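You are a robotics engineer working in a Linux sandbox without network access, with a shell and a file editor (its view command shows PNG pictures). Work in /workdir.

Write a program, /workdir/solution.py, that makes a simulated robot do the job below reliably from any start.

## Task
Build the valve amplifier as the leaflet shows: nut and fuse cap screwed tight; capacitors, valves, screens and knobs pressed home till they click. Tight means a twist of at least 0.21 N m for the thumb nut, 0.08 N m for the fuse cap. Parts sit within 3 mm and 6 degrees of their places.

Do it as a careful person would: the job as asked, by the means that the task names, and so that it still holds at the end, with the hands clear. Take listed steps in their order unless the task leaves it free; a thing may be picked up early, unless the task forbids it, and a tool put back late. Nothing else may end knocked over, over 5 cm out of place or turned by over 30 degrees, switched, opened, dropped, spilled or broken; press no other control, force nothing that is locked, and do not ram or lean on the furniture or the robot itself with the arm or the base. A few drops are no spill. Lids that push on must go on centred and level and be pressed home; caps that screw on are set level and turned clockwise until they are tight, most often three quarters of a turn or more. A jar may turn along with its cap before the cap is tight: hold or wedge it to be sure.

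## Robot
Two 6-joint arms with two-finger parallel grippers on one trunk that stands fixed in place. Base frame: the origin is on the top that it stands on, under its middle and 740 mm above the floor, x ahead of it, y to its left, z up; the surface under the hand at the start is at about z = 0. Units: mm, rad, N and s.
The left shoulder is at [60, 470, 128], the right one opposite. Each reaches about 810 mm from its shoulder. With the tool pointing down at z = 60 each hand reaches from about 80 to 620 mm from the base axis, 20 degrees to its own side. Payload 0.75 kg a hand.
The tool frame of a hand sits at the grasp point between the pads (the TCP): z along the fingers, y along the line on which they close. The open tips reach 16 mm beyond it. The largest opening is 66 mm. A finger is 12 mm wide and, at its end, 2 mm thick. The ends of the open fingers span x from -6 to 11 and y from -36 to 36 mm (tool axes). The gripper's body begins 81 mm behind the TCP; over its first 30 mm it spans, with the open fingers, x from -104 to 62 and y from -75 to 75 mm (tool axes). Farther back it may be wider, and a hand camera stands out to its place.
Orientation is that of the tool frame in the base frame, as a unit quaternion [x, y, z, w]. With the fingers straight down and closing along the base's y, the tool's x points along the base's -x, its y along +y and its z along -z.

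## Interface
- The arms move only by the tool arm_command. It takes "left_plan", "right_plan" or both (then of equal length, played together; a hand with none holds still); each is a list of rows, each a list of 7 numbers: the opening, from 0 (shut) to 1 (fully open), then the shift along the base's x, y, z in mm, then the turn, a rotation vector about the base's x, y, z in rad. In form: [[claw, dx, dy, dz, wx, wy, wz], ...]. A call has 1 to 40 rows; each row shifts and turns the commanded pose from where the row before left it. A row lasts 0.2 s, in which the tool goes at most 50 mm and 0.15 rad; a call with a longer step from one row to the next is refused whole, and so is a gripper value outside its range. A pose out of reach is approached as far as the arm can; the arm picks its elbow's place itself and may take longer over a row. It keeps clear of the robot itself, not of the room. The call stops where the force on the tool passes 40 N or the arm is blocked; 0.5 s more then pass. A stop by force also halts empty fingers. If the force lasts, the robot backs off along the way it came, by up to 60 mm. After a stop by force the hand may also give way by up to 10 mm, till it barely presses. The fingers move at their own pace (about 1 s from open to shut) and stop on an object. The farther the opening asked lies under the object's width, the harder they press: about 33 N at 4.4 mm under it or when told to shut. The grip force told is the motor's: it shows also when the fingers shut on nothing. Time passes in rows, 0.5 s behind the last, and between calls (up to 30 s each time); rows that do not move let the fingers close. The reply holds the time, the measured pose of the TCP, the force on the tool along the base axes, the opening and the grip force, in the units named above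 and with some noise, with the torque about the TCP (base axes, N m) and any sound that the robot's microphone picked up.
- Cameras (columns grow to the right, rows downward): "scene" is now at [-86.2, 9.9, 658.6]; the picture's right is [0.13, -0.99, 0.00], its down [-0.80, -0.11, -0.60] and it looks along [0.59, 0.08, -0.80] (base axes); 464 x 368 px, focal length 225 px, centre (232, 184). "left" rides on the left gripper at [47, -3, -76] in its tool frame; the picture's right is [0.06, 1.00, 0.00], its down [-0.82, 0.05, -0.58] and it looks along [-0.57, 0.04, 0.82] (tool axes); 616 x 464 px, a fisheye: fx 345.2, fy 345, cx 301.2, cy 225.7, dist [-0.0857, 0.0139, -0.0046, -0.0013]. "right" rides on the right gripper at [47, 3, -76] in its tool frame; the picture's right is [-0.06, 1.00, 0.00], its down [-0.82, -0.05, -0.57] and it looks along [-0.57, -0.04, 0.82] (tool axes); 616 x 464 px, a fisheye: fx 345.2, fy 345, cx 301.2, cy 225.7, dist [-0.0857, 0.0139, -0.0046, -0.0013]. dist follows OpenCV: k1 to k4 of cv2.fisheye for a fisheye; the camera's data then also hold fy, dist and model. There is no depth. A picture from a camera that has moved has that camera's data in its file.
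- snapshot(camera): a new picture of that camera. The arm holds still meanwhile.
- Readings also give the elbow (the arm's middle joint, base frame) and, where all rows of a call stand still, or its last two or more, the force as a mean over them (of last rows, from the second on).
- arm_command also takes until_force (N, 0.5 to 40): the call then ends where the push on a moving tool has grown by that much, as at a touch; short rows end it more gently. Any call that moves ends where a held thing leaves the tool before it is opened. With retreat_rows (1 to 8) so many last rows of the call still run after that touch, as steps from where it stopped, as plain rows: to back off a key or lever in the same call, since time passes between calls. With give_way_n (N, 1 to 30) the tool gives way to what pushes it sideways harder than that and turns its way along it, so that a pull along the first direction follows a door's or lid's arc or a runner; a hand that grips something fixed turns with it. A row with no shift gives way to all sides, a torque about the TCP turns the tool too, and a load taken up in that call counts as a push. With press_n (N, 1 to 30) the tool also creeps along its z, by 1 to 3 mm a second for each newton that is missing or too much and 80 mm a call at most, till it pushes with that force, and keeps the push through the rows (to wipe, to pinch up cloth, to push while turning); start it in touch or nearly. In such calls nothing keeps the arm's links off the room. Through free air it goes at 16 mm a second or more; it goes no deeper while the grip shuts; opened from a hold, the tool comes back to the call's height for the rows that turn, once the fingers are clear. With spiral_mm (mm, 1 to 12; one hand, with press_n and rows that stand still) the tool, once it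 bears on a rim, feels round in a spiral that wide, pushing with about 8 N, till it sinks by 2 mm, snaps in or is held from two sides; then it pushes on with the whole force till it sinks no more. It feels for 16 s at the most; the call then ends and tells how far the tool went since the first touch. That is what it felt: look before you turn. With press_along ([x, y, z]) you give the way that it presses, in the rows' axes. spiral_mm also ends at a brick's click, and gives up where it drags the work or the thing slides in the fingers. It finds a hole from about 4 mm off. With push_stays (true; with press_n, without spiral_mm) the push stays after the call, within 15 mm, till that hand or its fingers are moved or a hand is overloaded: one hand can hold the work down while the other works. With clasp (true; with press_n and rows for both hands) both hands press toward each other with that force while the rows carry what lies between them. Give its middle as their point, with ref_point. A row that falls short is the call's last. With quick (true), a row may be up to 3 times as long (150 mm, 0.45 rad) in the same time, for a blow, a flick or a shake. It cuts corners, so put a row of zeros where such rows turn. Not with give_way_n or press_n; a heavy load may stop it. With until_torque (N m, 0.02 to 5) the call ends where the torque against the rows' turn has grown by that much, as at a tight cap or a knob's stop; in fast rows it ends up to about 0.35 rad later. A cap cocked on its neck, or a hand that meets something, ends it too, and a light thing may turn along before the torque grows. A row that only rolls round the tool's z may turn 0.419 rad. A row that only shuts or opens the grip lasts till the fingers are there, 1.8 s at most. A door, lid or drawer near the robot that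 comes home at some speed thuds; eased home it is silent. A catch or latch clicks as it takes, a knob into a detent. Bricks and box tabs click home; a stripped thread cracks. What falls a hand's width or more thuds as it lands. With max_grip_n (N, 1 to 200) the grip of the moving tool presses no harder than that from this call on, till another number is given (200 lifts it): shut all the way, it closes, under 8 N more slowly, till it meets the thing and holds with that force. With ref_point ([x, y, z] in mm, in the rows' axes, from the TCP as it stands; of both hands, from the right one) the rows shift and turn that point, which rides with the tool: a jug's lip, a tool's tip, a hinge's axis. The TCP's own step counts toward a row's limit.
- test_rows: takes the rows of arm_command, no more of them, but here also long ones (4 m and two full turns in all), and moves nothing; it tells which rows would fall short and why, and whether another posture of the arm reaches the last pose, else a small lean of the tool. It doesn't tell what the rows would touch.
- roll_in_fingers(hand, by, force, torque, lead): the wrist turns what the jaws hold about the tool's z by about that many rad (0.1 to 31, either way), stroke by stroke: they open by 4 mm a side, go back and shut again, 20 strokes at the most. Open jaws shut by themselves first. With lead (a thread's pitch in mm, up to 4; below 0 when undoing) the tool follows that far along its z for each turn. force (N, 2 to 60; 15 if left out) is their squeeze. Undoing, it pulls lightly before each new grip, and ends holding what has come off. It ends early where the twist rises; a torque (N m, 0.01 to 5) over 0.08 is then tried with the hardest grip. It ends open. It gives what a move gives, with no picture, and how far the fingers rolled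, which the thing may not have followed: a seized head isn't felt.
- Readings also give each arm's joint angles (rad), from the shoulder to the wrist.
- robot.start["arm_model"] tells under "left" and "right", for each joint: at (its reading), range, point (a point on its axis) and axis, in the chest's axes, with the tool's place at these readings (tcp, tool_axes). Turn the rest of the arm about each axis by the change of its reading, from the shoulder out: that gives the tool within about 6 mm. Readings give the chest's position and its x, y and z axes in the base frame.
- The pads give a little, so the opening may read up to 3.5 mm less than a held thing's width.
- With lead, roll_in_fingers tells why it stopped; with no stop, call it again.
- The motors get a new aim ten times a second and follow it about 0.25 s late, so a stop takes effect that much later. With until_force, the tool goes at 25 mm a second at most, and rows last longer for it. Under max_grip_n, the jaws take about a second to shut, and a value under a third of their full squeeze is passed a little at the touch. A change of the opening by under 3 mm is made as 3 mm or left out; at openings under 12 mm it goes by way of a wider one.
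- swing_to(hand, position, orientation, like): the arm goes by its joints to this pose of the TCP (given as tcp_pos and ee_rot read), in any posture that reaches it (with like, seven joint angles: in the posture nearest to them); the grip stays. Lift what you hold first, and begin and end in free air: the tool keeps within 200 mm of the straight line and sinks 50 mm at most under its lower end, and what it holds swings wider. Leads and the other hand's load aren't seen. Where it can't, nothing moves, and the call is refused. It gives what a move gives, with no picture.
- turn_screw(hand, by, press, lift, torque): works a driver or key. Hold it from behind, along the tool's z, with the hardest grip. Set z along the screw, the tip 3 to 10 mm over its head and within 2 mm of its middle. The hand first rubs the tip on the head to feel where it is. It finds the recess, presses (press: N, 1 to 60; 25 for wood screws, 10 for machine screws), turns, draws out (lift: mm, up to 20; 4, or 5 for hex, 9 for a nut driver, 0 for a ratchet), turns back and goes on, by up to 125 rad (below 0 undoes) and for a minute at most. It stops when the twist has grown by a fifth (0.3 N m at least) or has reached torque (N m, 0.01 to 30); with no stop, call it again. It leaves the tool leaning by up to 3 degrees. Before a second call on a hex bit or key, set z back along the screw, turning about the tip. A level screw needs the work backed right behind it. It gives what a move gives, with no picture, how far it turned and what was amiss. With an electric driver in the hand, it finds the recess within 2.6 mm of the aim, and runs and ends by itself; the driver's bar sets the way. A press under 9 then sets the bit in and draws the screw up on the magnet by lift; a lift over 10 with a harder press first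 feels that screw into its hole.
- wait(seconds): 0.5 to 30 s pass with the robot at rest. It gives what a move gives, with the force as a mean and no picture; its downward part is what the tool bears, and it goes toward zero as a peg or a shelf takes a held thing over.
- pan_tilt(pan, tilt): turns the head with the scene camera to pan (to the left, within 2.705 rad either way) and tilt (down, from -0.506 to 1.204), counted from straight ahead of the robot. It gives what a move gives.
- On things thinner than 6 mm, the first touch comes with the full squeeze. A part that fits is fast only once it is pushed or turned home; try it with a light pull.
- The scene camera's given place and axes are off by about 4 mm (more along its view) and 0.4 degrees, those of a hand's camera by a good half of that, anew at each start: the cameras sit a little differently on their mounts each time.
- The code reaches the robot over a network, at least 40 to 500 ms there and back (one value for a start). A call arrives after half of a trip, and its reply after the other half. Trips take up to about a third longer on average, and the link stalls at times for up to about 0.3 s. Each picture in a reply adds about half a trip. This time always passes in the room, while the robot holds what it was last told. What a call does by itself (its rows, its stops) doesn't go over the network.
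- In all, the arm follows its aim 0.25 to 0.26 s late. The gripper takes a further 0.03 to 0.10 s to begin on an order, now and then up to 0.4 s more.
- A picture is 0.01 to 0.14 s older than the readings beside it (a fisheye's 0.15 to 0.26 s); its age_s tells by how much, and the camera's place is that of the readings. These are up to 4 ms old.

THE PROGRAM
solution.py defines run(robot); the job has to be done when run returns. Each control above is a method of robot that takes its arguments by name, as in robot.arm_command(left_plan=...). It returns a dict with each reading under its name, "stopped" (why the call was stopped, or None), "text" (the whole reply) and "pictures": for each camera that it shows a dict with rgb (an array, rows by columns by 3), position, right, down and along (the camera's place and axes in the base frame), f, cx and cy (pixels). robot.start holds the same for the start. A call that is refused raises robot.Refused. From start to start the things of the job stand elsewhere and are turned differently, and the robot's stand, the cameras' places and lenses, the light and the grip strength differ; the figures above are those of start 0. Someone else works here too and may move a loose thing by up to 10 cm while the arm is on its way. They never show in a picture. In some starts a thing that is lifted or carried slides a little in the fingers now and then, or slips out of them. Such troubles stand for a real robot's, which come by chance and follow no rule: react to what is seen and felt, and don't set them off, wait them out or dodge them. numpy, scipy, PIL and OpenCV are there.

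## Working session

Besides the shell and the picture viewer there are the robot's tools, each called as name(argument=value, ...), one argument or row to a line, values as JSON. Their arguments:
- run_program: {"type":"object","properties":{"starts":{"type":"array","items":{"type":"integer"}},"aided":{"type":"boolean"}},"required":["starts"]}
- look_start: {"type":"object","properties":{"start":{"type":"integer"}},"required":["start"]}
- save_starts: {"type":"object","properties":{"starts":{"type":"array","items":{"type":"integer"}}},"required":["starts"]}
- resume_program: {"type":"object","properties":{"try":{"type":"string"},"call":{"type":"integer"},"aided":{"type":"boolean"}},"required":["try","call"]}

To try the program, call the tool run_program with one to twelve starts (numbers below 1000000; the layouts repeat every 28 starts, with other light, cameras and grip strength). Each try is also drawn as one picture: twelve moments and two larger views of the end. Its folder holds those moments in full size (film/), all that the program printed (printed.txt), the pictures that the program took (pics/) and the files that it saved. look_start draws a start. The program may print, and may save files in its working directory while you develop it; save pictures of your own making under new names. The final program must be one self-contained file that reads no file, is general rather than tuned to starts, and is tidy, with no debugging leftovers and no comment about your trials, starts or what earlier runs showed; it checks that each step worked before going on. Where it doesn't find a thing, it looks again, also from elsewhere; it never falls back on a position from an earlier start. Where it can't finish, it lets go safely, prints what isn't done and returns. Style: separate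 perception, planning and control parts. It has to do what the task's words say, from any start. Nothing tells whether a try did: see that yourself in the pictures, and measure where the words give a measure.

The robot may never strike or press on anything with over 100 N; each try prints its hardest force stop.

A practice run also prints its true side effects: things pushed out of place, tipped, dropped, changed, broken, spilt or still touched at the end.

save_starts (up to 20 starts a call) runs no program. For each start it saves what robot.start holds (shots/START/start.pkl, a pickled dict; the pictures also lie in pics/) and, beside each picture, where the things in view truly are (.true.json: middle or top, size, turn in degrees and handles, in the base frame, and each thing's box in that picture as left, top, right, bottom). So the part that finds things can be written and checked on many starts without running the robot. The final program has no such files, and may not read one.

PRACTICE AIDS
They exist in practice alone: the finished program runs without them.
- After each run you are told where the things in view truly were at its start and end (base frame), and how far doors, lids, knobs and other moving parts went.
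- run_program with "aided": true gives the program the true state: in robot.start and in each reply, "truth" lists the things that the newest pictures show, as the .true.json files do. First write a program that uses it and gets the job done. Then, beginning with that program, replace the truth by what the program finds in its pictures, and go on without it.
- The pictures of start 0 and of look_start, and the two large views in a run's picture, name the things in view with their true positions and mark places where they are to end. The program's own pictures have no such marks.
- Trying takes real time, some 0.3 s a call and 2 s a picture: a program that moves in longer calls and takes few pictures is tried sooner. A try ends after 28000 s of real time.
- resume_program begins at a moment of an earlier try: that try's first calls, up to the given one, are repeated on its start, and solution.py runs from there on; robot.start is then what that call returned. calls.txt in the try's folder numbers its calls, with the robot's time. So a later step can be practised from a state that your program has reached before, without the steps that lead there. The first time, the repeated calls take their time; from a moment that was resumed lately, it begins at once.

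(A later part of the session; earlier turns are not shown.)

```bash
cd /workdir/dev; ls; wc -l src/*; diff -r src src_027 && echo same
```

```text
L7.pkl
P2.pkl
P3a.pkl
P3b.pkl
V0.pkl
V1.pkl
V2.pkl
an1.py
an2.py
an3.py
an4.py
an5.py
an6.py
an7.py
build.py
dbg.py
dbg_plain.py
e1.py
e2.py
e3.py
e4.py
e5.py
e6.py
e_cal.py
ed.py
exp1.py
exp2.py
exp_base.py
final_027.py
fing.pkl
fing.py
fit2.py
fitmodel.py
fuse_after.pkl
fuse_looks.pkl
kin0.py
lib.py
lint.py
mc0.txt
mc1.txt
mkres.py
mock.py
nv.sh
o0.txt
o1.txt
ov.py
postures.pkl
replay.pkl
room_0.pkl
room_1.pkl
room_10.pkl
room_11.pkl
room_12.pkl
room_13.pkl
room_14.pkl
room_15.pkl
room_16.pkl
room_17.pkl
room_18.pkl
room_19.pkl
room_2.pkl
room_20.pkl
room_21.pkl
room_22.pkl
room_23.pkl
room_24.pkl
room_25.pkl
room_26.pkl
room_27.pkl
room_3.pkl
room_4.pkl
room_5.pkl
room_7.pkl
room_8.pkl
room_9.pkl
scene7.pkl
settles.pkl
sfm.py
shots.py
show.sh
src
src_019
src_024
src_025
src_026
src_027
src_027pre
stock_008_start0.pkl
stock_008_start12.pkl
stock_008_start25.pkl
stock_009_start1.pkl
stock_009_start15.pkl
stock_009_start18.pkl
stock_009_start19.pkl
stock_009_start2.pkl
stock_009_start22.pkl
stock_009_start23.pkl
stock_009_start27.pkl
stock_009_start7.pkl
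stock_009_start9.pkl
t1.py
t10.py
t100.py
t101.py
t102.py
t103.py
t104.py
t105.py
t106.py
t107.py
t108.py
t109.py
t11.py
t110.py
t111.py
t112.py
t113.py
t114.py
t115.py
t116.py
t117.py
t118.py
t119.py
t12.py
t120.py
t121.py
t122.py
t123.py
t124.py
t13.py
t14.py
t15.py
t16.py
t17.py
t18.py
t19.py
t2.py
t20.py
t21.py
t22.py
t23.py
t24.py
t24_0.txt
t24_0n.txt
t24_1.txt
t24_1n.txt
t25.py
t26.py
t27.py
t28.py
t29.py
t3.py
t30.py
t31.py
t32.py
t33.py
t34.py
t35.py
t36.py
t37.py
t4.py
t40.py
t41.py
t42.py
t43.py
t44.py
t45.py
t46.py
t47.py
t48.py
t49.py
t5.py
t50.py
t51.py
t52.py
t53.py
t54.py
t55.py
t56.py
t57.py
t58.py
t59.py
t6.py
t60.py
t61.py
t62.py
t63.py
t64.py
t65.py
t66.py
t67.py
t68.py
t69.py
t7.py
t70.py
t71.py
t72.py
t73.py
t74.py
t75.py
t76.py
t77.py
t78.py
t79.py
t8.py
t80.py
t81.py
t82.py
t83.py
t84.py
t85.py
t86.py
t87.py
t88.py
t89.py
t9.py
t90.py
t91.py
t92.py
t93.py
t94.py
t95.py
t96.py
t97.py
t98.py
t99.py
tones.pkl
tools.py
v1.py
    10 src/00_head.py
    24 src/05_kit.py
   183 src/06_parts.py
   149 src/10_geometry.py
   198 src/20_pictures.py
   230 src/22_chassis.py
    34 src/24_table.py
   292 src/26_parts.py
    99 src/27_edges.py
   245 src/30_room.py
   206 src/32_moves.py
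   263 src/40_hand.py
   177 src/50_scout.py
   366 src/60_handling.py
    95 src/70_build.py
  2571 total
same
```

```bash
cd /workdir/dev; cat src/30_room.py src/32_moves.py
```

```text
# =====================================================================================================
# Planning: clearance, paths and views
# =====================================================================================================

FINGER_BALLS = np.array([(x, y, z, r) for xs, y, z, r in (
    ((-4.5, 7.5), 1.3, 14.5, 1.5), ((-3.5, 7.5), 2.6, 8.0, 2.6), ((-3.0, 7.5), 4.3, 0.0, 4.0),
    ((-5.0, 8.0), 6.8, -10.0, 6.0), ((-7.0, 8.0), 10.5, -24.0, 8.5), ((-10.0, 9.0), 15.0, -40.0, 12.0),
    ((-15.0, 15.0), 18.0, -60.0, 15.0)) for x in xs])
BODY_BALLS = np.array([(x, y, -91.0, 19.0) for x in (-14, 9) for y in (-60, -30, 0, 30, 60)]
                      + [(50, 0, -83, 13), (33, 0, -86, 10), (-86, -10, -117, 26), (-86, 10, -117, 26),
                         (-50, 0, -120, 22), (-5, 0, -125, 35), (-5, 0, -170, 40), (0, 0, -205, 42)])
NO_BALLS = np.zeros((0, 4))


def hand_balls(gap, load=NO_BALLS):
    """Balls (centre, radius) in the tool frame that fill the hand and what it holds."""
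    finger = FINGER_BALLS + [0, gap / 2, 0, 0]
    return np.r_[finger, finger * [1, -1, 1, 1], BODY_BALLS, load]


def ball_centres(tools, balls):
    return balls[:, :3] @ np.swapaxes(tools[..., :3, :3], -1, -2) + tools[..., None, :3, 3]


def corner_distance(sideways, lengthways):
    """The signed distance from a prism, given those from its outline and from its ends."""
    outside = np.sqrt(np.maximum(sideways, 0) ** 2 + np.maximum(lengthways, 0) ** 2)
    return outside + np.minimum(np.maximum(sideways, lengthways), 0)


class Room:
    """What the arms have to keep clear of."""

    CELL = 5.0
    CORNER = np.array([-100.0, -900.0])
    CLUTTER_HEIGHT = 95.0

    def __init__(self, calibration, leaflet, wall):
        self.calibration, self.leaflet, self.wall = calibration, leaflet, wall
        self.parts, self.filled = [], []
        steps = np.meshgrid(np.arange(180), np.arange(380), [0], indexing="ij")
        self.cells = np.stack(steps, -1)[:, :, 0] * self.CELL + np.r_[self.CORNER, 0]
        self.bare = np.zeros(self.cells.shape[:2], bool)
        self.to_clutter = np.full(self.bare.shape, -50.0, np.float32)

    def update_clutter(self):
        """Whatever place was neither seen bare nor is taken by a known thing may hold someone else's things."""
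        self.bare |= self.from_known(self.cells + 8 * UP, self.cylinders()) < 14
        clutter = cv2.morphologyEx(np.uint8(~self.bare), cv2.MORPH_OPEN, np.ones((3, 3)))
        outside, inside = (cv2.distanceTransform(mask, cv2.DIST_L2, 5) for mask in (1 - clutter, clutter))
        self.to_clutter = (outside - inside) * np.float32(self.CELL)

    @property
    def seated(self):
        return [Part.at(seat.kind, seat.frame(self.calibration.chassis, seat.home)) for seat in self.filled]

    def loose(self, kind):
        return [part for part in self.parts if payload(part).kind is kind]

    def cylinders(self, without=None):
        """Rows of middle, axis, radius and half height for the robot's posts, the chassis's fittings and the parts."""
        fittings = ([(*BOLT, 3, BOLT_TOP), (*FUSE_HOLDER, 7, HOLDER_TOP)]
                    + [(*at, 3, SHAFT_TOP) for at in DIALS.values()]
                    + [(x, y, r + 1, RIM_TOP) for x, y, *_, r in (*VALVE_RINGS.values(), *CLIP_RINGS.values())])
        rows = [(x, y, top / 2, *UP, r, top / 2) for x, y, r, top in ROBOT_POSTS]
        rows += [(*carry(self.calibration.chassis, [x, y, top / 2]), *UP, r, top / 2) for x, y, r, top in fittings]
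        rows += [row for part in (*self.parts, *self.seated) if part is not without for row in part.cylinders()]
        return np.array(rows)

    def from_furniture(self, points):
        """Distances from the chassis's box, the wall and the leaflet, which is a board on a base with a prop behind."""
        box = np.abs(carry(inverse(self.calibration.chassis), points)) - [*DECK_HALF, DECK]
        x, y, z = np.moveaxis(carry(inverse(self.leaflet), points), -1, 0)
        before = z * math.sin(LEAFLET_LEAN) - x * math.cos(LEAFLET_LEAN)
        over = z - LEAFLET_SIZE[1] * math.cos(LEAFLET_LEAN)
        beside, wedge = np.abs(y) - LEAFLET_SIZE[0] / 2, np.maximum(before, over)
        return np.min([corner_distance(corner_distance(box[..., 0], box[..., 1]), box[..., 2]),
                       corner_distance(beside, np.maximum(wedge, np.minimum(-before - 12, z - 8))),
                       corner_distance(beside + 35, wedge), self.wall - points[..., 0]], 0)

    def from_clutter(self, points):
        sideways = sample(self.to_clutter, ((points[..., :2] - self.CORNER) / self.CELL)[..., ::-1], -50)
        return corner_distance(sideways, points[..., 2] - self.CLUTTER_HEIGHT)

    def from_known(self, points, cylinders):
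        if points.size > 30000:
            halves = np.array_split(points.reshape(-1, 3), 2)
            return np.concatenate([self.from_known(half, cylinders) for half in halves]).reshape(points.shape[:-1])
        flat, cylinders = points.reshape(-1, 3).astype(np.float32), cylinders.astype(np.float32)
        middles, axes = cylinders[:, :3], cylinders[:, 3:6]
        along = flat @ axes.T - (middles * axes).sum(1)
        squared = (flat ** 2).sum(1)[:, None] - 2 * flat @ middles.T + (middles ** 2).sum(1) - along ** 2
        near = corner_distance(np.sqrt(np.maximum(squared, 0)) - cylinders[:, 6], np.abs(along) - cylinders[:, 7])
        return np.minimum(near.min(1), self.from_furniture(flat)).reshape(points.shape[:-1])

    def distances(self, points, cylinders):
        """How far points lie from the nearest thing that stands on the table."""
        return np.minimum(self.from_known(points, cylinders), self.from_clutter(points))

    def clearances(self, tools, balls, cylinders):
        """For each tool pose and each ball, its clearance from things and its height over the table."""
        centres = ball_centres(tools, balls)
        return self.distances(centres, cylinders) - balls[:, 3], centres[..., 2] - balls[:, 3]

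    def least_clearance(self, tools, balls, cylinders):
        return np.minimum(*self.clearances(tools, balls, cylinders)).min(-1)

    def in_work_area(self, points):
        """Which points lie over the part of the table where this job's things can be."""
        return (off_robot(points) & (np.abs(points[..., 0] - 360) < 360) & (self.from_furniture(points) > 0)
                & (np.abs(carry(inverse(self.leaflet), points)[..., 1]) < 570))

    def hidden(self, eye, points):
        """Which points the chassis or the leaflet hide from an eye."""
        steps = (eye - points)[..., None, :] * np.array([0.03, 0.07, 0.12, 0.2, 0.3, 0.45, 0.6, 0.8])[:, None]
        return (self.from_furniture(points[..., None, :] + steps) < 0).any(-1)


def travel_time(start, end):
    """Roughly how many seconds a move between two postures takes."""
    change = np.abs(end - start)
    return np.maximum(2.0 * change[..., :3].max(-1), 1.4 * change[..., 3:].max(-1))


def transit(room, arm, start, end, balls, margin):
    """Postures that lead from one to another, with the arm raised no more than needed to keep clear on the way."""
    share = np.linspace(0, 1, 5 + int(6 * travel_time(start, end)))
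    cylinders, best = room.cylinders(), None
    for lift, ramp in [(0.0, 1)] + [(lift, ramp) for lift in (0.08, 0.16, 0.25, 0.35, 0.5, 0.7) for ramp in (0.3, 0.1)]:
        hump = np.sin(np.clip(np.minimum(share, 1 - share) / ramp, 0, 1) * math.pi / 2)
        progress = np.clip(1.2 * share - 0.1, 0, 1) if ramp == 0.1 else share
        path = start + progress[:, None] * (end - start) + hump[:, None] * lift * np.array([0, -1, 0.3, 0, 0.4, 0])
        path = np.clip(path, np.minimum(arm.LOW + 0.1, np.minimum(start, end)),
                       np.maximum(arm.HIGH - 0.1, np.maximum(start, end)))
        tools = np.array([arm.forward(q) for q in path])
        clear = room.least_clearance(tools, balls, cylinders)
        from_ends = [np.linalg.norm(tools[:, :3, 3] - tools[i, :3, 3], axis=1) for i in (0, -1)]
        wanted = np.minimum(margin, np.minimum(clear[0] + 0.2 * from_ends[0], clear[-1] + 0.2 * from_ends[1]) - 2)
        lack = (wanted - clear).max()
        if best is None or lack < best[0] - 1:
            best = lack, path
        if lack <= 0:
            break
    return best[1][1:]


class ViewPlanner:
    """Picks the hand-camera views that tell most about the arms' errors or about the unseen table."""

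    def __init__(self, room, side, template):
        self.room, self.side, self.template = room, side, template
        arm, mount = room.calibration.arms[side], room.calibration.mount(side)
        random = np.random.default_rng(0)
        tools = np.array([pose(rotation(heading(towards) * lean) @ hand_turn(out * arm.sign + math.pi + spin),
                               arm.shoulder * [1, 1, 0] + heading(out * arm.sign) * far + UP * height)
                          for out, far, height, spin, towards, lean in random.uniform(
                              [-1.55, 170, 160, -2.2, 0, 0], [0.5, 640, 250, 2.2, 2 * math.pi, 0.85], (3500, 6))])
        x, y, z = carry(inverse(room.leaflet), tools[:, :3, 3]).T
        self.tools = tools[(arm.ease(tools) > 0) & (np.abs(y) < 560) & (x < z * math.tan(LEAFLET_LEAN) - 110)]
        self.postures, self.cameras = arm.solve(self.tools), self.tools @ mount
        self.unused = np.ones(len(self.tools), bool)
        self.refresh()

    def refresh(self, load=NO_BALLS):
        self.clear = self.room.least_clearance(self.tools, hand_balls(MAX_GAP, load), self.room.cylinders())

    def sight(self, points, farthest):
        """Which views see which points from near and steeply enough."""
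        rows = []
        for cameras in np.array_split(self.cameras, 20):
            rays = points - cameras[:, None, :3, 3]
            distance = np.linalg.norm(rays, axis=-1)
            free = sample(self.template.margin, self.template.pixels(rays @ cameras[:, :3, :3]), 1) == 0
            rows.append(free & (distance < farthest) & (rays[..., 2] < -0.55 * distance))
        return np.concatenate(rows)

    def choose(self, gains, now, least_clear):
        value = np.where(self.unused & (self.clear > least_clear), gains / (4 + travel_time(now, self.postures)), -1)
        index = value.argmax()
        self.unused[index] = False
        return index if value[index] > 0 else None

    def for_calibration(self, now):
        model = self.room.calibration
        rings = MARKS.points[MARKS.kinds != MARKS.BORDER][::12]
        share = self.sight(carry(model.chassis, np.r_[rings, MARKS.points[MARKS.owners == "edge"][::5]]), 520).mean(1)
        if sum(sighting[0] == self.side for sighting in model.sightings) < 2:
            return self.choose(share ** 4 * (share > 0.2), now, 55)
        gains = np.zeros(len(share))
        for i in np.flatnonzero(share > min(0.4, 0.6 * share.max())):
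            gains[i] = model.worth(self.side, self.postures[i]) ** 2
        return self.choose(gains, now, 35)

    def for_table(self, cover, now):
        gains = cover.sum(1)
        return self.choose(gains * (gains >= 6), now, 35)

    def coverage(self, points):
        """Which views show which points of the table well."""
        sight = self.sight(points, 400)
        views, spots = np.nonzero(sight & (self.room.from_furniture(points) < 90))
        sight[views, spots] = ~self.room.hidden(self.cameras[views, :3, 3], points[spots])
        return sight


def lookouts_around_origin():
    """Tool poses, leaning every way, whose camera has the origin in free view between or behind the open fingers."""
    leans = [np.zeros(3)] + [heading(k * math.pi / 4) * lean for lean in (0.3, 0.55) for k in range(8)]
    turns = [rotation(lean) @ hand_turn(k * math.pi / 12) for lean in leans for k in range(24)]
    spots = ((-15, 0, 95), (-45, 0, 90), (-75, 0, 75), (-20, 0, 140))
    return np.array([pose(turn, -turn @ spot) for turn in turns for spot in spots])


LOOKOUTS = lookouts_around_origin()


def lookout(room, side, part, stance, tried):
    """A tool pose near the stance for a close look at a part, from another side than the tried eyes, or None.

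    A lying capacitor or screen has to show an end, which tells its way round; any other part is looked at from above.
    """
    arm, tools = room.calibration.arms[side], shifted(LOOKOUTS, part.middle)
    tools = tools[arm.ease(tools) > 0]
    if not len(tools):
        return None
    eyes = (tools @ room.calibration.mount(side))[:, :3, 3]
    sights, distances = unit(eyes - part.middle), np.linalg.norm(eyes - part.middle, axis=1)
    costs = travel_time(arm.solve(stance), arm.solve(tools)) + 0.03 * np.maximum(distances - 200, 0)
    if part.state == LYING and part.kind in TUBES:
        facing = np.abs(sights @ part.axis)
        costs += 20 * np.maximum(0.64 - facing, 0) + 10 * np.maximum(0.7 - sights[:, 2], 0)
    else:
        costs += 15 * np.maximum(0.9 - sights[:, 2], 0)
    for eye in tried:
        costs += 15 * np.maximum(0.5 - np.linalg.norm(sights - unit(eye - part.middle), axis=1), 0)
    best = np.argsort(costs)[:400]
    clear = room.least_clearance(tools[best], hand_balls(MAX_GAP), room.cylinders())
    ends = part.foot + np.array([[0], [part.kind.height]]) * part.axis
    rays = ends[:, None] + (eyes[best, None, None] - ends[:, None]) * np.linspace(0.08, 0.7, 9)[:, None]
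    in_view = room.from_known(rays, room.cylinders(without=part)).min((1, 2))
    costs = costs[best] + 0.3 * np.maximum(28 - clear, 0) + 0.4 * np.clip(6 - in_view, 0, 12)
    costs = np.where(clear > 12, costs, np.inf)
    return tools[best[costs.argmin()]] if np.isfinite(costs.min()) else None


# =====================================================================================================
# Planning: grips, and the way of a part to its seat
# =====================================================================================================

# For each kind: the width that the fingers meet, the height of their tips from above, and the height of a slanted grip.
HOLDS = {TRANSFORMER: (58, 6, 15), DISC: (21.6, 4.8, 8), NUT: (28, 3.5, 7), FUSE: (6.3, 20, 25), FUSE_CAP: (22, 9, 15),
         CAPACITOR: (30, 20, 28), SCREEN: (29, 25, 31), GREEN_VALVE: (20, 19, 30), RED_VALVE: (26, 29, 38),
         BLACK_VALVE: (31, 40, 47), RED_KNOB: (23, 7, 11), BLUE_KNOB: (23, 7, 11), YELLOW_KNOB: (23, 7, 11)}
UPRIGHT_SLANTS, REACHING_SLANTS = (0, 10, -10, 20, -20, 28, -28), (35, 42)
RAISING_SLANTS = (36, 43, 50, -48, -55, -61)
RELAYING_SLANTS = (75, -75, 90, -90, 105, -105, 116, -116, 128, -128, 142, -142)
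SPINS = np.array([pose(rotation(UP * angle)) for angle in np.arange(48) * math.pi / 24])


class Grip:
    """How a part sits in the fingers: they close across its axis, and slant by so many degrees from it."""

    def __init__(self, kind, slant):
        self.kind, self.slant = kind, slant
        self.width, tips, height = HOLDS[kind]
        turn = hand_turn(0, math.radians(slant))
        place = -turn @ (PAD * [kind not in (NUT, FUSE_CAP), 1, 1])
        corners = place + TIP * turn[:, 2] + TIP_EDGES[:, None] * turn[:, 0]
        if slant in UPRIGHT_SLANTS + REACHING_SLANTS:
            place[2] += tips - corners[:, 2].min()
        else:
            beyond = max((np.sign(slant) * corners[:, 0]).max() - kind.radius + 2.5, 0)
            place += [-np.sign(slant) * beyond, 0, height]
        self.tool = pose(turn, place)

    @property
    def load(self):
        """Balls in the tool frame that fill the part."""
        kind = self.kind
        heights = np.linspace(0.3 * min(kind.radius, kind.height), kind.height - 0.3 * min(kind.radius, kind.height), 4)
        if kind.height > 1.5 * kind.radius:
            centres, radius = heights[:, None] * UP, kind.radius
        else:
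            radius = kind.height / 2 + 1
            centres = (kind.radius - radius + 2) * SPINS[::6, :3, 0] + UP * kind.height / 2
        return np.c_[carry(inverse(self.tool), centres), np.full(len(centres), radius)]


def lowest_tip(tool):
    """The height of the lowest corner of the fingertips."""
    return tool[2, 3] + TIP * tool[2, 2] + (TIP_EDGES * tool[2, 0]).min()


def payload(part):
    """What the fingers take of a find."""
    return Part(FUSE, part.foot + UP * FUSE_IN_STAND, UP) if part.kind is FUSE_STAND else part


def aligned(tool, held, foot, axis):
    """The pose near that of the tool which puts the part held in it on this foot and axis."""
    frame = tool @ held
    return nudged(frame, np.r_[foot - frame[:3, 3], turn_between(frame[:3, 2], axis)]) @ inverse(held)


def free_roll(room, arm, tool):
    """The angles of the last joint between which the hand can roll from this pose: back first, then forth."""
    angles = np.arange(-60, 61) * 0.1
    tools = tool @ np.array([pose(rotation(UP * angle)) for angle in angles])
    spin = arm.solve(tool)[5] - arm.sign * angles
    free = (room.least_clearance(tools, BODY_BALLS, room.cylinders()) > 10) & (np.abs(spin) < 2.75)
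    return spin[60 - np.argmin(np.r_[free[59::-1], False])], spin[60 + np.argmin(np.r_[free[61:], False])]


@dataclass
class Stance:
    """Where a hand stands to take or leave a part, and how far it opens there."""

    tool: np.ndarray
    opening: float


@dataclass
class Move:
    """One carry of a part, to its seat or to a stop on the table."""

    side: str
    grip: Grip
    take: Stance
    leave: Stance
    stop: Part
    cost: float


class MovePlanner:
    """Finds the safest chain of carries from a part's place to its seat, with stops to change the grip or the hand."""

    HOVER, STOP_COST = 50.0, 14.0

    def __init__(self, room, part, seat, shunned, favoured=None):
        """Grips (side, slant) that have failed are shunned; the hand that has just looked at the part is favoured."""
        self.room, self.seat, self.shunned, self.favoured = room, seat, shunned, favoured
        self.part = payload(part)
        self.fitting_slants = (0,) if seat.way == SCREW else UPRIGHT_SLANTS + REACHING_SLANTS * (seat.kind is FUSE)
        self.cylinders = room.cylinders(without=part)

    def finger_costs(self, tools, grip):
        """For each tool pose, the cost and size of the opening that best keeps the fingers off the neighbours."""
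        openings, costs = np.minimum(grip.width + np.array([16, 10, 6]), MAX_GAP), []
        for opening, extra in zip(openings, (0, 1, 3)):
            things, table = self.room.clearances(tools, hand_balls(opening)[:2 * len(FINGER_BALLS)], self.cylinders)
            near, low = things.min(-1), table.min(-1)
            cost = extra + 0.5 * np.maximum(4 - near, 0) ** 2 + 6 * np.maximum(1 - low, 0)
            costs.append(np.where((near > -3) & (low > -2.2), cost, np.inf))
        return np.min(costs, 0), openings[np.argmin(costs, 0)]

    def view_costs(self, tools):
        """Costs for the hand's camera looking out over the chassis's edge and not across its deck."""
        seen = carry(inverse(self.room.calibration.chassis), tools[:, :3, 3] - 90 * tools[:, :3, 0])
        return np.clip((np.abs(seen[:, :2]) - DECK_HALF).max(1) / 12, 0, 4)

    def rate(self, arm, grip, frames, rise, in_the_open=False, at_seat=False):
        """For each frame of the part, the cost of the best stance, its tool pose and its opening."""
        tools = frames[:, None] @ SPINS[::4 if in_the_open else 1] @ grip.tool
        roll = np.abs(tools[..., 2, 1])
        usable = (tools[..., 2, 2] < (-0.55 if grip.slant > 0 else -0.45)) & (roll < (0.01 if in_the_open else 0.51))
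        ease = np.full(usable.shape, -1.0)
        ease[usable] = np.minimum(arm.ease(tools[usable]), arm.ease(shifted(tools[usable], UP * rise)) + 0.05)
        usable = ease > (0 if in_the_open else -0.1)
        costs, openings = np.full(usable.shape, np.inf), np.full(usable.shape, min(grip.width + 24, MAX_GAP), float)
        if usable.any():
            q, chosen, ease, roll = arm.solve(tools[usable]), tools[usable], ease[usable], roll[usable]
            centres, radii = ball_centres(chosen, BODY_BALLS), BODY_BALLS[:, 3]
            raised = centres + UP * rise * np.array([0.5, 1.0])[:, None, None, None]
            body = np.minimum(self.room.least_clearance(chosen, BODY_BALLS, self.cylinders),
                              (self.room.from_furniture(raised) - radii).min((0, 2)))
            from_shoulder = (np.linalg.norm((centres - arm.shoulder)[..., :2], axis=-1) - radii).min(-1)
            cramped = 0.04 * np.maximum(22 - body, 0) ** 2 + 12 * np.maximum(7 - body, 0)
            costs[usable] = (np.where(body > 1, cramped, np.inf) + 0.02 * np.maximum(136 - from_shoulder, 0) ** 2
                             + 25 * np.maximum(0.25 - ease, 0) + 300 * np.maximum(-ease, 0) + 40 * roll ** 2 + 5 * roll
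                             + np.abs(q) @ [0, 0, 0, 0.5, 0, 0.4] + 4 * np.maximum(0.8 - q[:, 4], 0))
            if not in_the_open:
                extra, openings[usable] = self.finger_costs(chosen, grip)
                costs[usable] += extra + at_seat * self.view_costs(chosen)
        best = np.arange(len(frames)), costs.argmin(1)
        return costs[best], tools[best], openings[best]

    def stops(self, count, lying):
        """Poses of the part at free places of the table that lie near its way."""
        spots = self.room.cells[::8, ::8].reshape(-1, 3)
        spots = spots[self.room.in_work_area(spots)]
        kind = self.part.kind
        free = self.room.distances(spots + UP * 10, self.cylinders) - (kind.height / 2 if lying else kind.radius)
        target = self.seat.frame(self.room.calibration.chassis, 0)[:3, 3]
        detour = np.linalg.norm(spots - self.part.middle, axis=1) + np.linalg.norm(spots - target, axis=1)
        order = np.argsort(detour + 6 * np.maximum(60 - free, 0))
        order = order[free[order] > 22][:count]
        extras = 0.004 * detour[order] + 0.1 * np.maximum(50 - free[order], 0)
        if not lying:
            return [Part(kind, spot, UP) for spot in spots[order]], extras
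        axes = SPINS[::6, :3, 0]
        return ([Part(kind, spot + UP * kind.radius - axis * kind.height / 2, axis)
                 for spot in spots[order] for axis in axes], np.repeat(extras, len(axes)))

    def search(self, slants, stops, extras):
        """The first carry of the cheapest chain over these stops, or None."""
        start, end = self.part.frame, self.seat.frame(self.room.calibration.chassis, self.seat.home)
        between = np.array([stop.frame for stop in stops]).reshape(-1, 4, 4)
        holds, rated = [(side, Grip(self.part.kind, slant)) for side in SIDES for slant in slants], []
        for side, grip in holds:
            arm = self.room.calibration.arms[side]
            here = self.rate(arm, grip, start[None], self.HOVER + 15 * bool(self.part.seat))
            there = self.rate(arm, grip, end[None], self.seat.clear - self.seat.home + 15, at_seat=True)
            here[0][0] += 12 * self.shunned.count((side, grip.slant)) + 4 * (self.favoured not in (side, None))
            there[0][0] += 0.004 * grip.slant ** 2 + 0.25 * abs(grip.slant)
            if grip.slant not in self.fitting_slants:
                there[0][0] = np.inf
            rated.append([np.concatenate(v) for v in zip(here, there, self.rate(arm, grip, between, self.HOVER, True))])
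        costs = np.array([cost for cost, _, _ in rated])
        to_go = np.r_[np.inf, 0.0, np.full(len(stops), np.inf)]
        for _ in range(3):
            onward = (costs + to_go).min(1)
            to_go[2:] = (costs[:, 2:] + onward[:, None]).min(0) + self.STOP_COST + extras
        totals = costs[:, :1] + costs + to_go
        hold, node = np.unravel_index(totals.argmin(), totals.shape)
        if not np.isfinite(totals[hold, node]):
            return None
        take, leave = (Stance(rated[hold][1][i], rated[hold][2][i]) for i in (0, node))
        return Move(*holds[hold], take, leave, stops[node - 2] if node > 1 else None, totals[hold, node])

    def plan(self):
        """The next carry, or None if no hand gets at the part."""
        best = self.search(self.fitting_slants, [], np.zeros(0))
        if (best is None or best.cost > 1.5 * self.STOP_COST) and self.part.kind is not FUSE:
            best = self.search(UPRIGHT_SLANTS + RAISING_SLANTS, *self.stops(90, False))
        if best is None or best.cost > 3.5 * self.STOP_COST:
            (standing, a), (lying, b) = self.stops(40, False), self.stops(25, True)
            wider = self.search(UPRIGHT_SLANTS + RAISING_SLANTS + RELAYING_SLANTS, standing + lying, np.r_[a, b])
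            best = min(filter(None, (best, wider)), key=lambda move: move.cost, default=None)
        return best

    def refuge(self, move):
        """A free place on the table where the part can be stood with the grip of this carry, and the stance there."""
        stops, extras = self.stops(90, False)
        frames = np.array([stop.frame for stop in stops]).reshape(-1, 4, 4)
        costs, tools, openings = self.rate(self.room.calibration.arms[move.side], move.grip, frames, self.HOVER, True)
        if not np.isfinite(costs).any():
            return self.part, move.take
        best = (costs + extras).argmin()
        return stops[best], Stance(tools[best], openings[best])
```

```bash
cd /workdir/dev; cat src/40_hand.py src/50_scout.py
```

```text
# =====================================================================================================
# Control: one hand
# =====================================================================================================

class Trouble(Exception):
    """Something has not worked out."""


class Hand:
    """Moves one arm in calibrated coordinates and keeps its latest readings."""

    ROW_SHIFT, ROW_TURN, ROW_SWING = 45.0, 0.14, 0.13
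    PLAY, PLAY_PER_LOAD = np.radians([0.12, 0.28, 0.33, 0.13, 0.15, 0.18]), np.radians([0, 0.08, 0, 0, 0, 0])
    STIFFNESS = np.array([43.0, 265.0, 227.0, 78.0, 37.0, 10.4]) * 1000    # N mm per rad
    BEARING = 7.0    # N; more than friction feigns

    def __init__(self, rig, side):
        self.rig, self.side = rig, side
        self.model = rig.calibration
        self.arm = self.model.arms[side]
        self.take_readings(rig.robot.start)
        self.aim, self.strain = self.read_pose, np.zeros(6)
        self.claw, self.load, self.balance = 1.0, NO_BALLS, 1.0

    def take_readings(self, reply):
        side = self.side
        rough = np.array(reply[side + "_joint angles"], float)[[0, 1, 3, 4, 5, 6]]
        self.joints = self.arm.refine(rough, np.array(reply[side + "_tcp_pos"], float))
        self.read_pose = self.arm.forward(self.joints)
        self.force = np.array(reply[side + "_ft_force"], float)
        self.gap = float(reply[side + "_finger_gap"])

    @property
    def tool(self):
        """The true pose of the tool."""
        return self.model.tool(self.side, self.joints)

    @property
    def posture(self):
        return self.model.true_joints(self.side, self.joints)

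    @property
    def play(self):
        """How far friction makes each joint lag behind its command; the shoulder lags the more, the more it bears."""
        return self.PLAY + self.PLAY_PER_LOAD * np.abs(self.arm.weight_torques(*self.arm.chain(self.joints)))

    @property
    def parking(self):
        return pose(hand_turn(math.pi), self.arm.shoulder + [220, 0, 130])

    def against_weight(self, joints):
        """The joint command under which the arm's weight lets it hang at these readings."""
        return joints - 850 * self.arm.weight_torques(*self.arm.chain(joints)) / self.STIFFNESS

    def command(self, tool):
        """The commanded pose that truly brings the tool to this pose, friction aside."""
        joints = self.arm.solve(tool)
        if np.isnan(joints).any():
            return tool @ inverse(self.tool) @ self.aim
        return self.arm.forward(self.against_weight(self.model.read_joints(self.side, joints)))

    def find_aim(self):
        """Works out where the command stands from how the arm hangs at rest, unless it bears on something."""
        if self.force[2] < self.BEARING:
            self.aim = self.arm.forward(self.against_weight(self.joints) + self.strain)

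    def rows_through(self, poses, pace=1.0):
        """Rows that start gently and lead from the first of these commanded poses through the others."""
        steps = np.array([step_between(a, b) for a, b in zip(poses, poses[1:])])
        swings = np.nan_to_num(np.abs(np.diff(self.arm.solve(np.array(poses))[:, 1:3], axis=0))).max(1)
        lengths = np.max([np.linalg.norm(steps[:, :3], axis=1) / self.ROW_SHIFT,
                          np.linalg.norm(steps[:, 3:], axis=1) / self.ROW_TURN, swings / self.ROW_SWING], 0) + 1e-9
        ends = np.cumsum(lengths)
        marks = np.cumsum(np.minimum(0.35 * np.arange(1, ends[-1] / pace + 4), pace))
        marks = marks[:np.searchsorted(marks, ends[-1]) + 1]
        rows, here = [], poses[0]
        for mark in marks * ends[-1] / marks[-1]:
            i = min(np.searchsorted(ends, mark), len(steps) - 1)
            there = nudged(poses[i], steps[i] * (1 - (ends[i] - mark) / lengths[i]))
            rows.append(np.r_[self.claw, step_between(here, there)])
            here = there
        return rows

    def roll_rows(self, angle, step=ROW_TURN):
        """Rows that turn the tool about its own axis, clockwise as seen from behind."""
        count = math.ceil(abs(angle) / step + 1e-9)
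        return [np.r_[self.claw, 0, 0, 0, self.aim[:3, 2] * angle / count]] * count

    def rows_down(self, depth, speed):
        return self.rows_through([self.aim, shifted(self.aim, -UP * depth)], speed / 5 / self.ROW_SHIFT)

    def still(self, count):
        return [np.r_[self.claw, np.zeros(6)]] * count

    def send(self, rows, **options):
        """Plays the rows; tells why they were stopped, if they were."""
        while rows:
            now, rows = rows[:40], rows[40:]
            reply = self.rig.call("arm_command", **{self.side + "_plan": [row.tolist() for row in now]}, **options)
            aims, play = [self.aim], self.play
            for row in now:
                aims.append(nudged(aims[-1], row[1:]))
            for change in np.nan_to_num(np.diff(self.arm.solve(np.array(aims)), axis=0)):
                self.strain = np.clip(self.strain + change, -play, play)
            self.aim = aims[-1]
            if "row's line" in reply["text"]:
                way = unit(step_between(aims[0], aims[-1])[:3])
                self.aim = shifted(self.aim, way * (step_between(self.aim, self.read_pose)[:3] @ way))
                break
            if reply["stopped"] or "out of reach" in reply["text"]:
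                self.aim, self.strain = self.read_pose, np.zeros(6)
                break
        if "left the tool" in reply["text"] and not self.rig.latched:
            raise Trouble("the part has slipped out of the fingers")
        return reply["stopped"]

    def go(self, goal, speed=60.0, rest=2, push=0.0, **options):
        """Goes straight to a goal, first taking up the play of the joints that turn back.

        The joints are soft: with a push, in N straight down, the command leads by just what they give under it.
        """
        wanted, pace = self.command(goal), speed / 5 / self.ROW_SHIFT
        joints = self.arm.solve(wanted)
        if np.isnan(joints + self.arm.solve(self.aim)).any():
            return self.send(self.rows_through([self.aim, wanted], pace) + self.still(rest), **options)
        _, points, axes = self.arm.chain(self.posture)
        give = np.cross(axes, goal[:3, 3] - points) @ (-UP * push) / self.STIFFNESS
        change = joints + give - self.against_weight(self.joints)
        slack = (np.sign(change) * self.play - self.strain) * np.minimum(np.abs(change) / self.play, 1)
        taut = self.arm.forward(self.arm.solve(self.aim) + slack)
        end = self.arm.forward(joints + give + self.strain + slack)
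        rows = self.rows_through([self.aim, taut]) + self.rows_through([taut, end], pace)
        return self.send(rows + self.still(rest), **options)

    def correct(self, goal, speed=60.0, rest=2, **options):
        """Goes to a goal from rest in free air, allowing for how far the arm now hangs off its command."""
        self.find_aim()
        return self.go(goal, speed, rest, **options)

    def settle(self, goal, sideways, upwards):
        """Corrects in free air until the tool is within so many mm of the goal, or comes no nearer."""
        for _ in range(5):
            miss = step_between(self.tool, goal)
            if np.hypot(*miss[:2]) < sideways and abs(miss[2]) < upwards and np.linalg.norm(miss[3:]) < 0.02:
                break
            self.correct(shifted(goal, -UP * miss[2] * (abs(miss[2]) < upwards)))
        note('   settled', _, step_between(self.tool, goal)[:3], np.degrees(step_between(self.tool, goal)[3:]))
        miss = step_between(self.tool, goal)
        if np.hypot(*miss[:2]) > sideways + 4 or abs(miss[2]) > upwards + 12:
            raise Trouble(f"the {self.side} hand does not get where it is to be")

    def make_up(self, goal, speed):
        """Steps on down by what the arm has fallen short of a goal; tells whether it bears on something."""
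        for _ in range(4):
            short = self.tool[2, 3] - goal[2, 3]
            if short < 1.5 or self.force[2] > self.BEARING:
                break
            self.send(self.rows_down(min(short, 4), speed) + self.still(2))
            if self.tool[2, 3] - goal[2, 3] > short - 0.5 and self.force[2] > self.BEARING - 2:
                return True
        return self.force[2] > self.BEARING

    def rise(self, height, speed=90.0):
        """Goes straight up, as far as the arm reaches."""
        heights = [h for h in np.arange(height, 10, -5) if self.arm.ease(shifted(self.tool, UP * h)) > -0.1]
        self.go(shifted(self.tool, UP * max(heights, default=10)), speed, 0)

    def touch_down(self, depth):
        """Lowers the tool slowly, by at most so many mm, till it meets something."""
        self.send(self.rows_down(depth, 15), until_force=self.BEARING)

    def roll_to(self, spin):
        """The roll that takes the last joint to this angle."""
        return self.arm.sign * (self.posture[5] - spin)

    def twist(self, angle, step, torque):
        """Rolls clockwise by at most this angle; tells whether it has met this torque."""
        return "torque grew" in (self.send(self.roll_rows(angle, step), until_torque=torque) or "")

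    def open_to(self, gap):
        self.claw = min(gap / MAX_GAP, 1.0)
        self.send(self.still(2))

    def shut(self):
        self.claw = 0.0
        self.send(self.still(3))

    def travel(self, goal, *then, rest=0):
        """Goes to a posture on a clear path and straight on through further tool poses; if stopped, more warily."""
        balls = hand_balls(max(self.gap, self.claw * MAX_GAP), self.load)
        for margin, pace in ((22, 1.0), (45, 0.6), (70, 0.4)):
            path = transit(self.rig.room, self.arm, self.posture, goal, balls, margin)
            self.find_aim()
            poses = [self.command(tool) for tool in (*map(self.arm.forward, path), *then)]
            stopped = self.send(self.rows_through([self.aim] + poses, pace) + self.still(rest))
            if not stopped and np.linalg.norm(self.aim[:3, 3] - poses[-1][:3, 3]) < 15:
                return
            note('TRAVEL STOP', margin)
            self.rise(25, 50.0)
        raise Trouble(f"the {self.side} arm finds no free way")

    def come_over(self, tool, height):
        """Travels to a tool pose by way of one above it."""
        heights = [h for h in np.linspace(height, 0, 5) if self.arm.ease(shifted(tool, UP * h)) > -0.1]
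        goal = self.arm.solve(shifted(tool, UP * max(heights, default=0)))
        if np.isnan(goal).any():
            raise Trouble(f"the {self.side} arm does not reach that far")
        self.travel(goal, tool, rest=2)

    def park(self):
        if np.linalg.norm(self.tool[:3, 3] - self.parking[:3, 3]) > 40:
            self.travel(self.arm.solve(self.parking))

    def look(self):
        picture = Picture(self.rig.call("snapshot", camera=self.side)["pictures"][self.side], self.balance)
        picture.taken = self.side, self.joints, self.gap
        self.rig.place(picture)
        return picture


class Rig:
    """The robot: its calibration, its hands, its head and its ear."""

    def __init__(self, robot):
        self.robot = robot
        self.calibration = Calibration()
        self.room, self.latched = None, False
        self.hands = {side: Hand(self, side) for side in SIDES}

    def call(self, control, **arguments):
        try:
            reply = getattr(self.robot, control)(**arguments)
        except self.robot.Refused as refusal:
            raise Trouble(f"the robot refuses: {refusal}") from refusal
        for side, hand in self.hands.items():
            if side + "_tcp_pos" in reply:
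                hand.take_readings(reply)
        sounds = str(reply.get("heard"))
        latest = max(("snap", "click", "pop"), key=sounds.rfind)
        if latest in sounds:
            self.latched = latest != "pop"
        return reply

    def use(self, side):
        """That hand, with the other one out of its way."""
        for other, hand in self.hands.items():
            if other != side:
                hand.park()
        return self.hands[side]

    def place(self, picture):
        """Gives a hand camera's picture its pose by the present calibration."""
        side, joints, gap = picture.taken
        tool = self.calibration.tool(side, joints)
        picture.place = tool @ self.calibration.mount(side)
        picture.block_fingers(tool, gap)

    def overview(self):
        data = self.call("snapshot", camera="scene")["pictures"]["scene"]
        table = np.stack(np.meshgrid(np.arange(100, 420, 8.0), np.arange(-420, 420, 8.0), [0]), -1).reshape(-1, 3)
        return Picture(data, white_balance(Picture(data), table))


# =====================================================================================================
# Control: looking around
# =====================================================================================================

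class Scout:
    """Takes the cameras around: calibrates the arms, maps the table and keeps track of the parts."""

    NEAR, EVERYWHERE = 150, 2000

    def __init__(self, rig):
        self.rig, self.model = rig, rig.calibration
        self.room, self.spots, self.views = None, None, {}

    def find_furniture(self):
        for pan in (None, 0.0, 0.35, -0.35):
            if pan is not None:
                self.rig.call("pan_tilt", pan=pan, tilt=1.0)
            picture = self.rig.overview()
            chassis = find_chassis(picture)
            if chassis is not None:
                self.model.new_chassis_place(chassis)
                leaflet = find_leaflet(picture, chassis)
                room = self.room = self.rig.room = Room(self.model, leaflet, find_wall(picture, leaflet) - 8)
                spots = room.cells[::4, ::4].reshape(-1, 3) + UP * 10
                spots = spots[room.in_work_area(spots) & (np.abs(spots[:, 0] - 350) < 320)]
                self.spots = spots[room.from_furniture(spots) > 12]
                return
        raise Trouble("the chassis is not to be seen")

    def set_up_camera(self, hand):
        picture = Picture(self.rig.robot.start["pictures"][hand.side])
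        picture.block_fingers(picture.place @ inverse(self.model.mounts[hand.side]), MAX_GAP)
        wood = self.spots[~self.room.hidden(picture.eye, self.spots) & (self.room.from_furniture(self.spots) > 25)]
        hand.balance = white_balance(picture, wood)
        self.views[hand.side] = ViewPlanner(self.room, hand.side, picture)

    def view(self, hand, index):
        """A picture from one of the planned views, or from as far towards it as the arm gets."""
        try:
            hand.travel(self.views[hand.side].postures[index], rest=3)
        except Trouble:
            hand.send(hand.still(3))
        return hand.look()

    def sight_chassis(self, picture, rough):
        """Adds what the picture tells of the chassis to the calibration; tells whether it was made out."""
        side, joints, _ = picture.taken
        camera = inverse(self.model.chassis) @ picture.place
        if rough:
            camera = search_chassis(picture, camera)
        camera, information, share = track_chassis(picture, camera, picture.blocked, [], np.array([10] * 3 + [0.1] * 3))
        if share > 0.6:
            self.model.add(side, joints, camera, information)
        return share > 0.6

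    def survey_with(self, hand, unseen):
        """Calibrates one arm on the chassis, then looks at the unseen spots of its side. Returns the pictures."""
        side, views = hand.side, self.views[hand.side]
        cover, pictures, sighted = views.coverage(self.spots), [], 0
        while sighted < 6:
            index = views.for_calibration(hand.posture)
            if index is None or len(pictures) > 14:
                raise Trouble(f"the {side} hand's camera does not make out the chassis")
            pictures.append(self.view(hand, index))
            sighted += self.sight_chassis(pictures[-1], sighted < 3)
            unseen &= ~cover[index] | (sighted < 3)
        own = (self.spots[:, 1] > self.model.chassis[1, 3] - 40) | (side == "right")
        for _ in range(10):
            index = views.for_table(cover[:, unseen & own], hand.posture)
            if index is None:
                break
            pictures.append(self.view(hand, index))
            self.sight_chassis(pictures[-1], False)
            unseen &= ~cover[index]
        hand.park()
        self.model.mounts[side] = camera_seat(pictures, self.model.mounts[side])
        for _ in range(3):
            self.model.refit()
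        return pictures

    def survey(self):
        for hand in self.rig.hands.values():
            hand.correct(hand.parking, 200, 0)
        self.find_furniture()
        unseen, pictures = np.ones(len(self.spots), bool), []
        for hand in self.rig.hands.values():
            self.set_up_camera(hand)
            pictures += self.survey_with(hand, unseen)
        for picture in pictures:
            self.rig.place(picture)
        self.book(take_stock(pictures, self.room, KIT), pictures)

    def book(self, parts, pictures):
        self.room.parts += parts
        for picture in pictures:
            self.room.bare |= bare_cells(picture, self.room.cells)
        self.room.update_clutter()

    def search(self, kind, near, radius):
        """Looks at the table around a place anew and books a part of this kind that shows there, however it lies."""
        spots = self.spots[np.linalg.norm((self.spots - near)[:, :2], axis=1) < radius]
        unseen, pictures = np.ones(len(spots), bool), []
        for side in sorted(SIDES, key=lambda side: np.linalg.norm(self.model.arms[side].shoulder - near)):
            hand, views = self.rig.hands[side], self.views[side]
            hand.claw = 1.0
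            views.refresh()
            cover = views.coverage(spots)
            for _ in range(10):
                index = views.for_table(cover[:, unseen], hand.posture)
                if index is None:
                    break
                pictures.append(self.view(self.rig.use(side), index))
                unseen &= ~cover[index]
        if kind is FUSE and not self.room.loose(EMPTY_STAND):
            kind = FUSE_STAND
        found = take_stock(pictures, self.room, {kind: 1}, self.room.parts, any_state=kind is not FUSE_STAND)
        note('search', kind.name, radius, [(f.middle, f.state, round(f.fit, 2)) for f in found])
        self.book(found, pictures)

    def inspect(self, part, move):
        """Looks at a part from close by, if need be from several sides, and books it as it is seen."""
        hand, eyes, found = self.rig.use(move.side), [], False
        hand.claw = 1.0
        while len(eyes) < 2 + found:
            tool = lookout(self.room, hand.side, part, move.take.tool, eyes)
            if tool is None:
                raise Trouble(f"the {hand.side} hand gets no view of the {part.kind.name}")
            hand.travel(hand.arm.solve(tool), rest=3)
            picture = hand.look()
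            eyes.append(picture.eye)
            seen = seen_close(picture, part)
            note('look', part.kind.name, seen.state, 'fit', float(seen.fit), 'view', seen.view, 'way', float(part.way_round), float(seen.way_round), 'moved', seen.middle - part.middle, 'turn', math.degrees(math.acos(np.clip(seen.axis @ part.axis, -1, 1))))
            if seen.fit > 0.17:
                self.room.parts[self.room.parts.index(part)] = seen
                part, found = seen, True
                if part.state != LYING or part.way_round > 0.35:
                    break
        if not found:
            self.room.parts.remove(part)
            self.search(payload(part).kind, part.middle, self.NEAR)
            raise Trouble(f"the {part.kind.name} is not where it was")
        return part

    def chassis_seen(self, picture, held, doubt):
        """The chassis frame as a hand's camera sees it past the part in the fingers, or None.

        The chassis may have slid on the table by about so many mm.
        """
        side, joints, _ = picture.taken
        guess = inverse(self.model.chassis) @ picture.place
        parts = (*self.room.parts, *self.room.seated, held)
        blocked = picture.behind([row for part in parts for row in part.cylinders()])
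        covered, spread = ["BOLT"] * bool(self.room.filled), np.array([2.0] * 3 + [0.008] * 3)
        for slid in (False, True):
            start = slide_chassis(picture, guess, doubt) if slid else guess
            camera, information, share = track_chassis(picture, start, blocked, covered, spread)
            note('track', float(share), 'shift', (picture.place @ inverse(camera) @ inverse(self.model.chassis) @ np.r_[held.foot, 1])[:3] - held.foot)
            if share > (0.45 if slid else 0.6):
                self.model.new_chassis_place(picture.place @ inverse(camera))
                self.model.add(side, joints, camera, information)
                self.rig.place(picture)
                return picture.place @ inverse(camera)
        return None

    def find_chassis_again(self, hand, kind, held):
        """Looks for the chassis from further off, with a part held in the fingers."""
        views = self.views[hand.side]
        views.refresh(hand.load)
        for doubt in (16, 45, 45):
            index = views.for_calibration(hand.posture)
            if index is not None:
                picture = self.view(hand, index)
                if self.chassis_seen(picture, Part.at(kind, hand.tool @ held), doubt) is not None:
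                    return
        raise Trouble("the chassis is not where it was")
```

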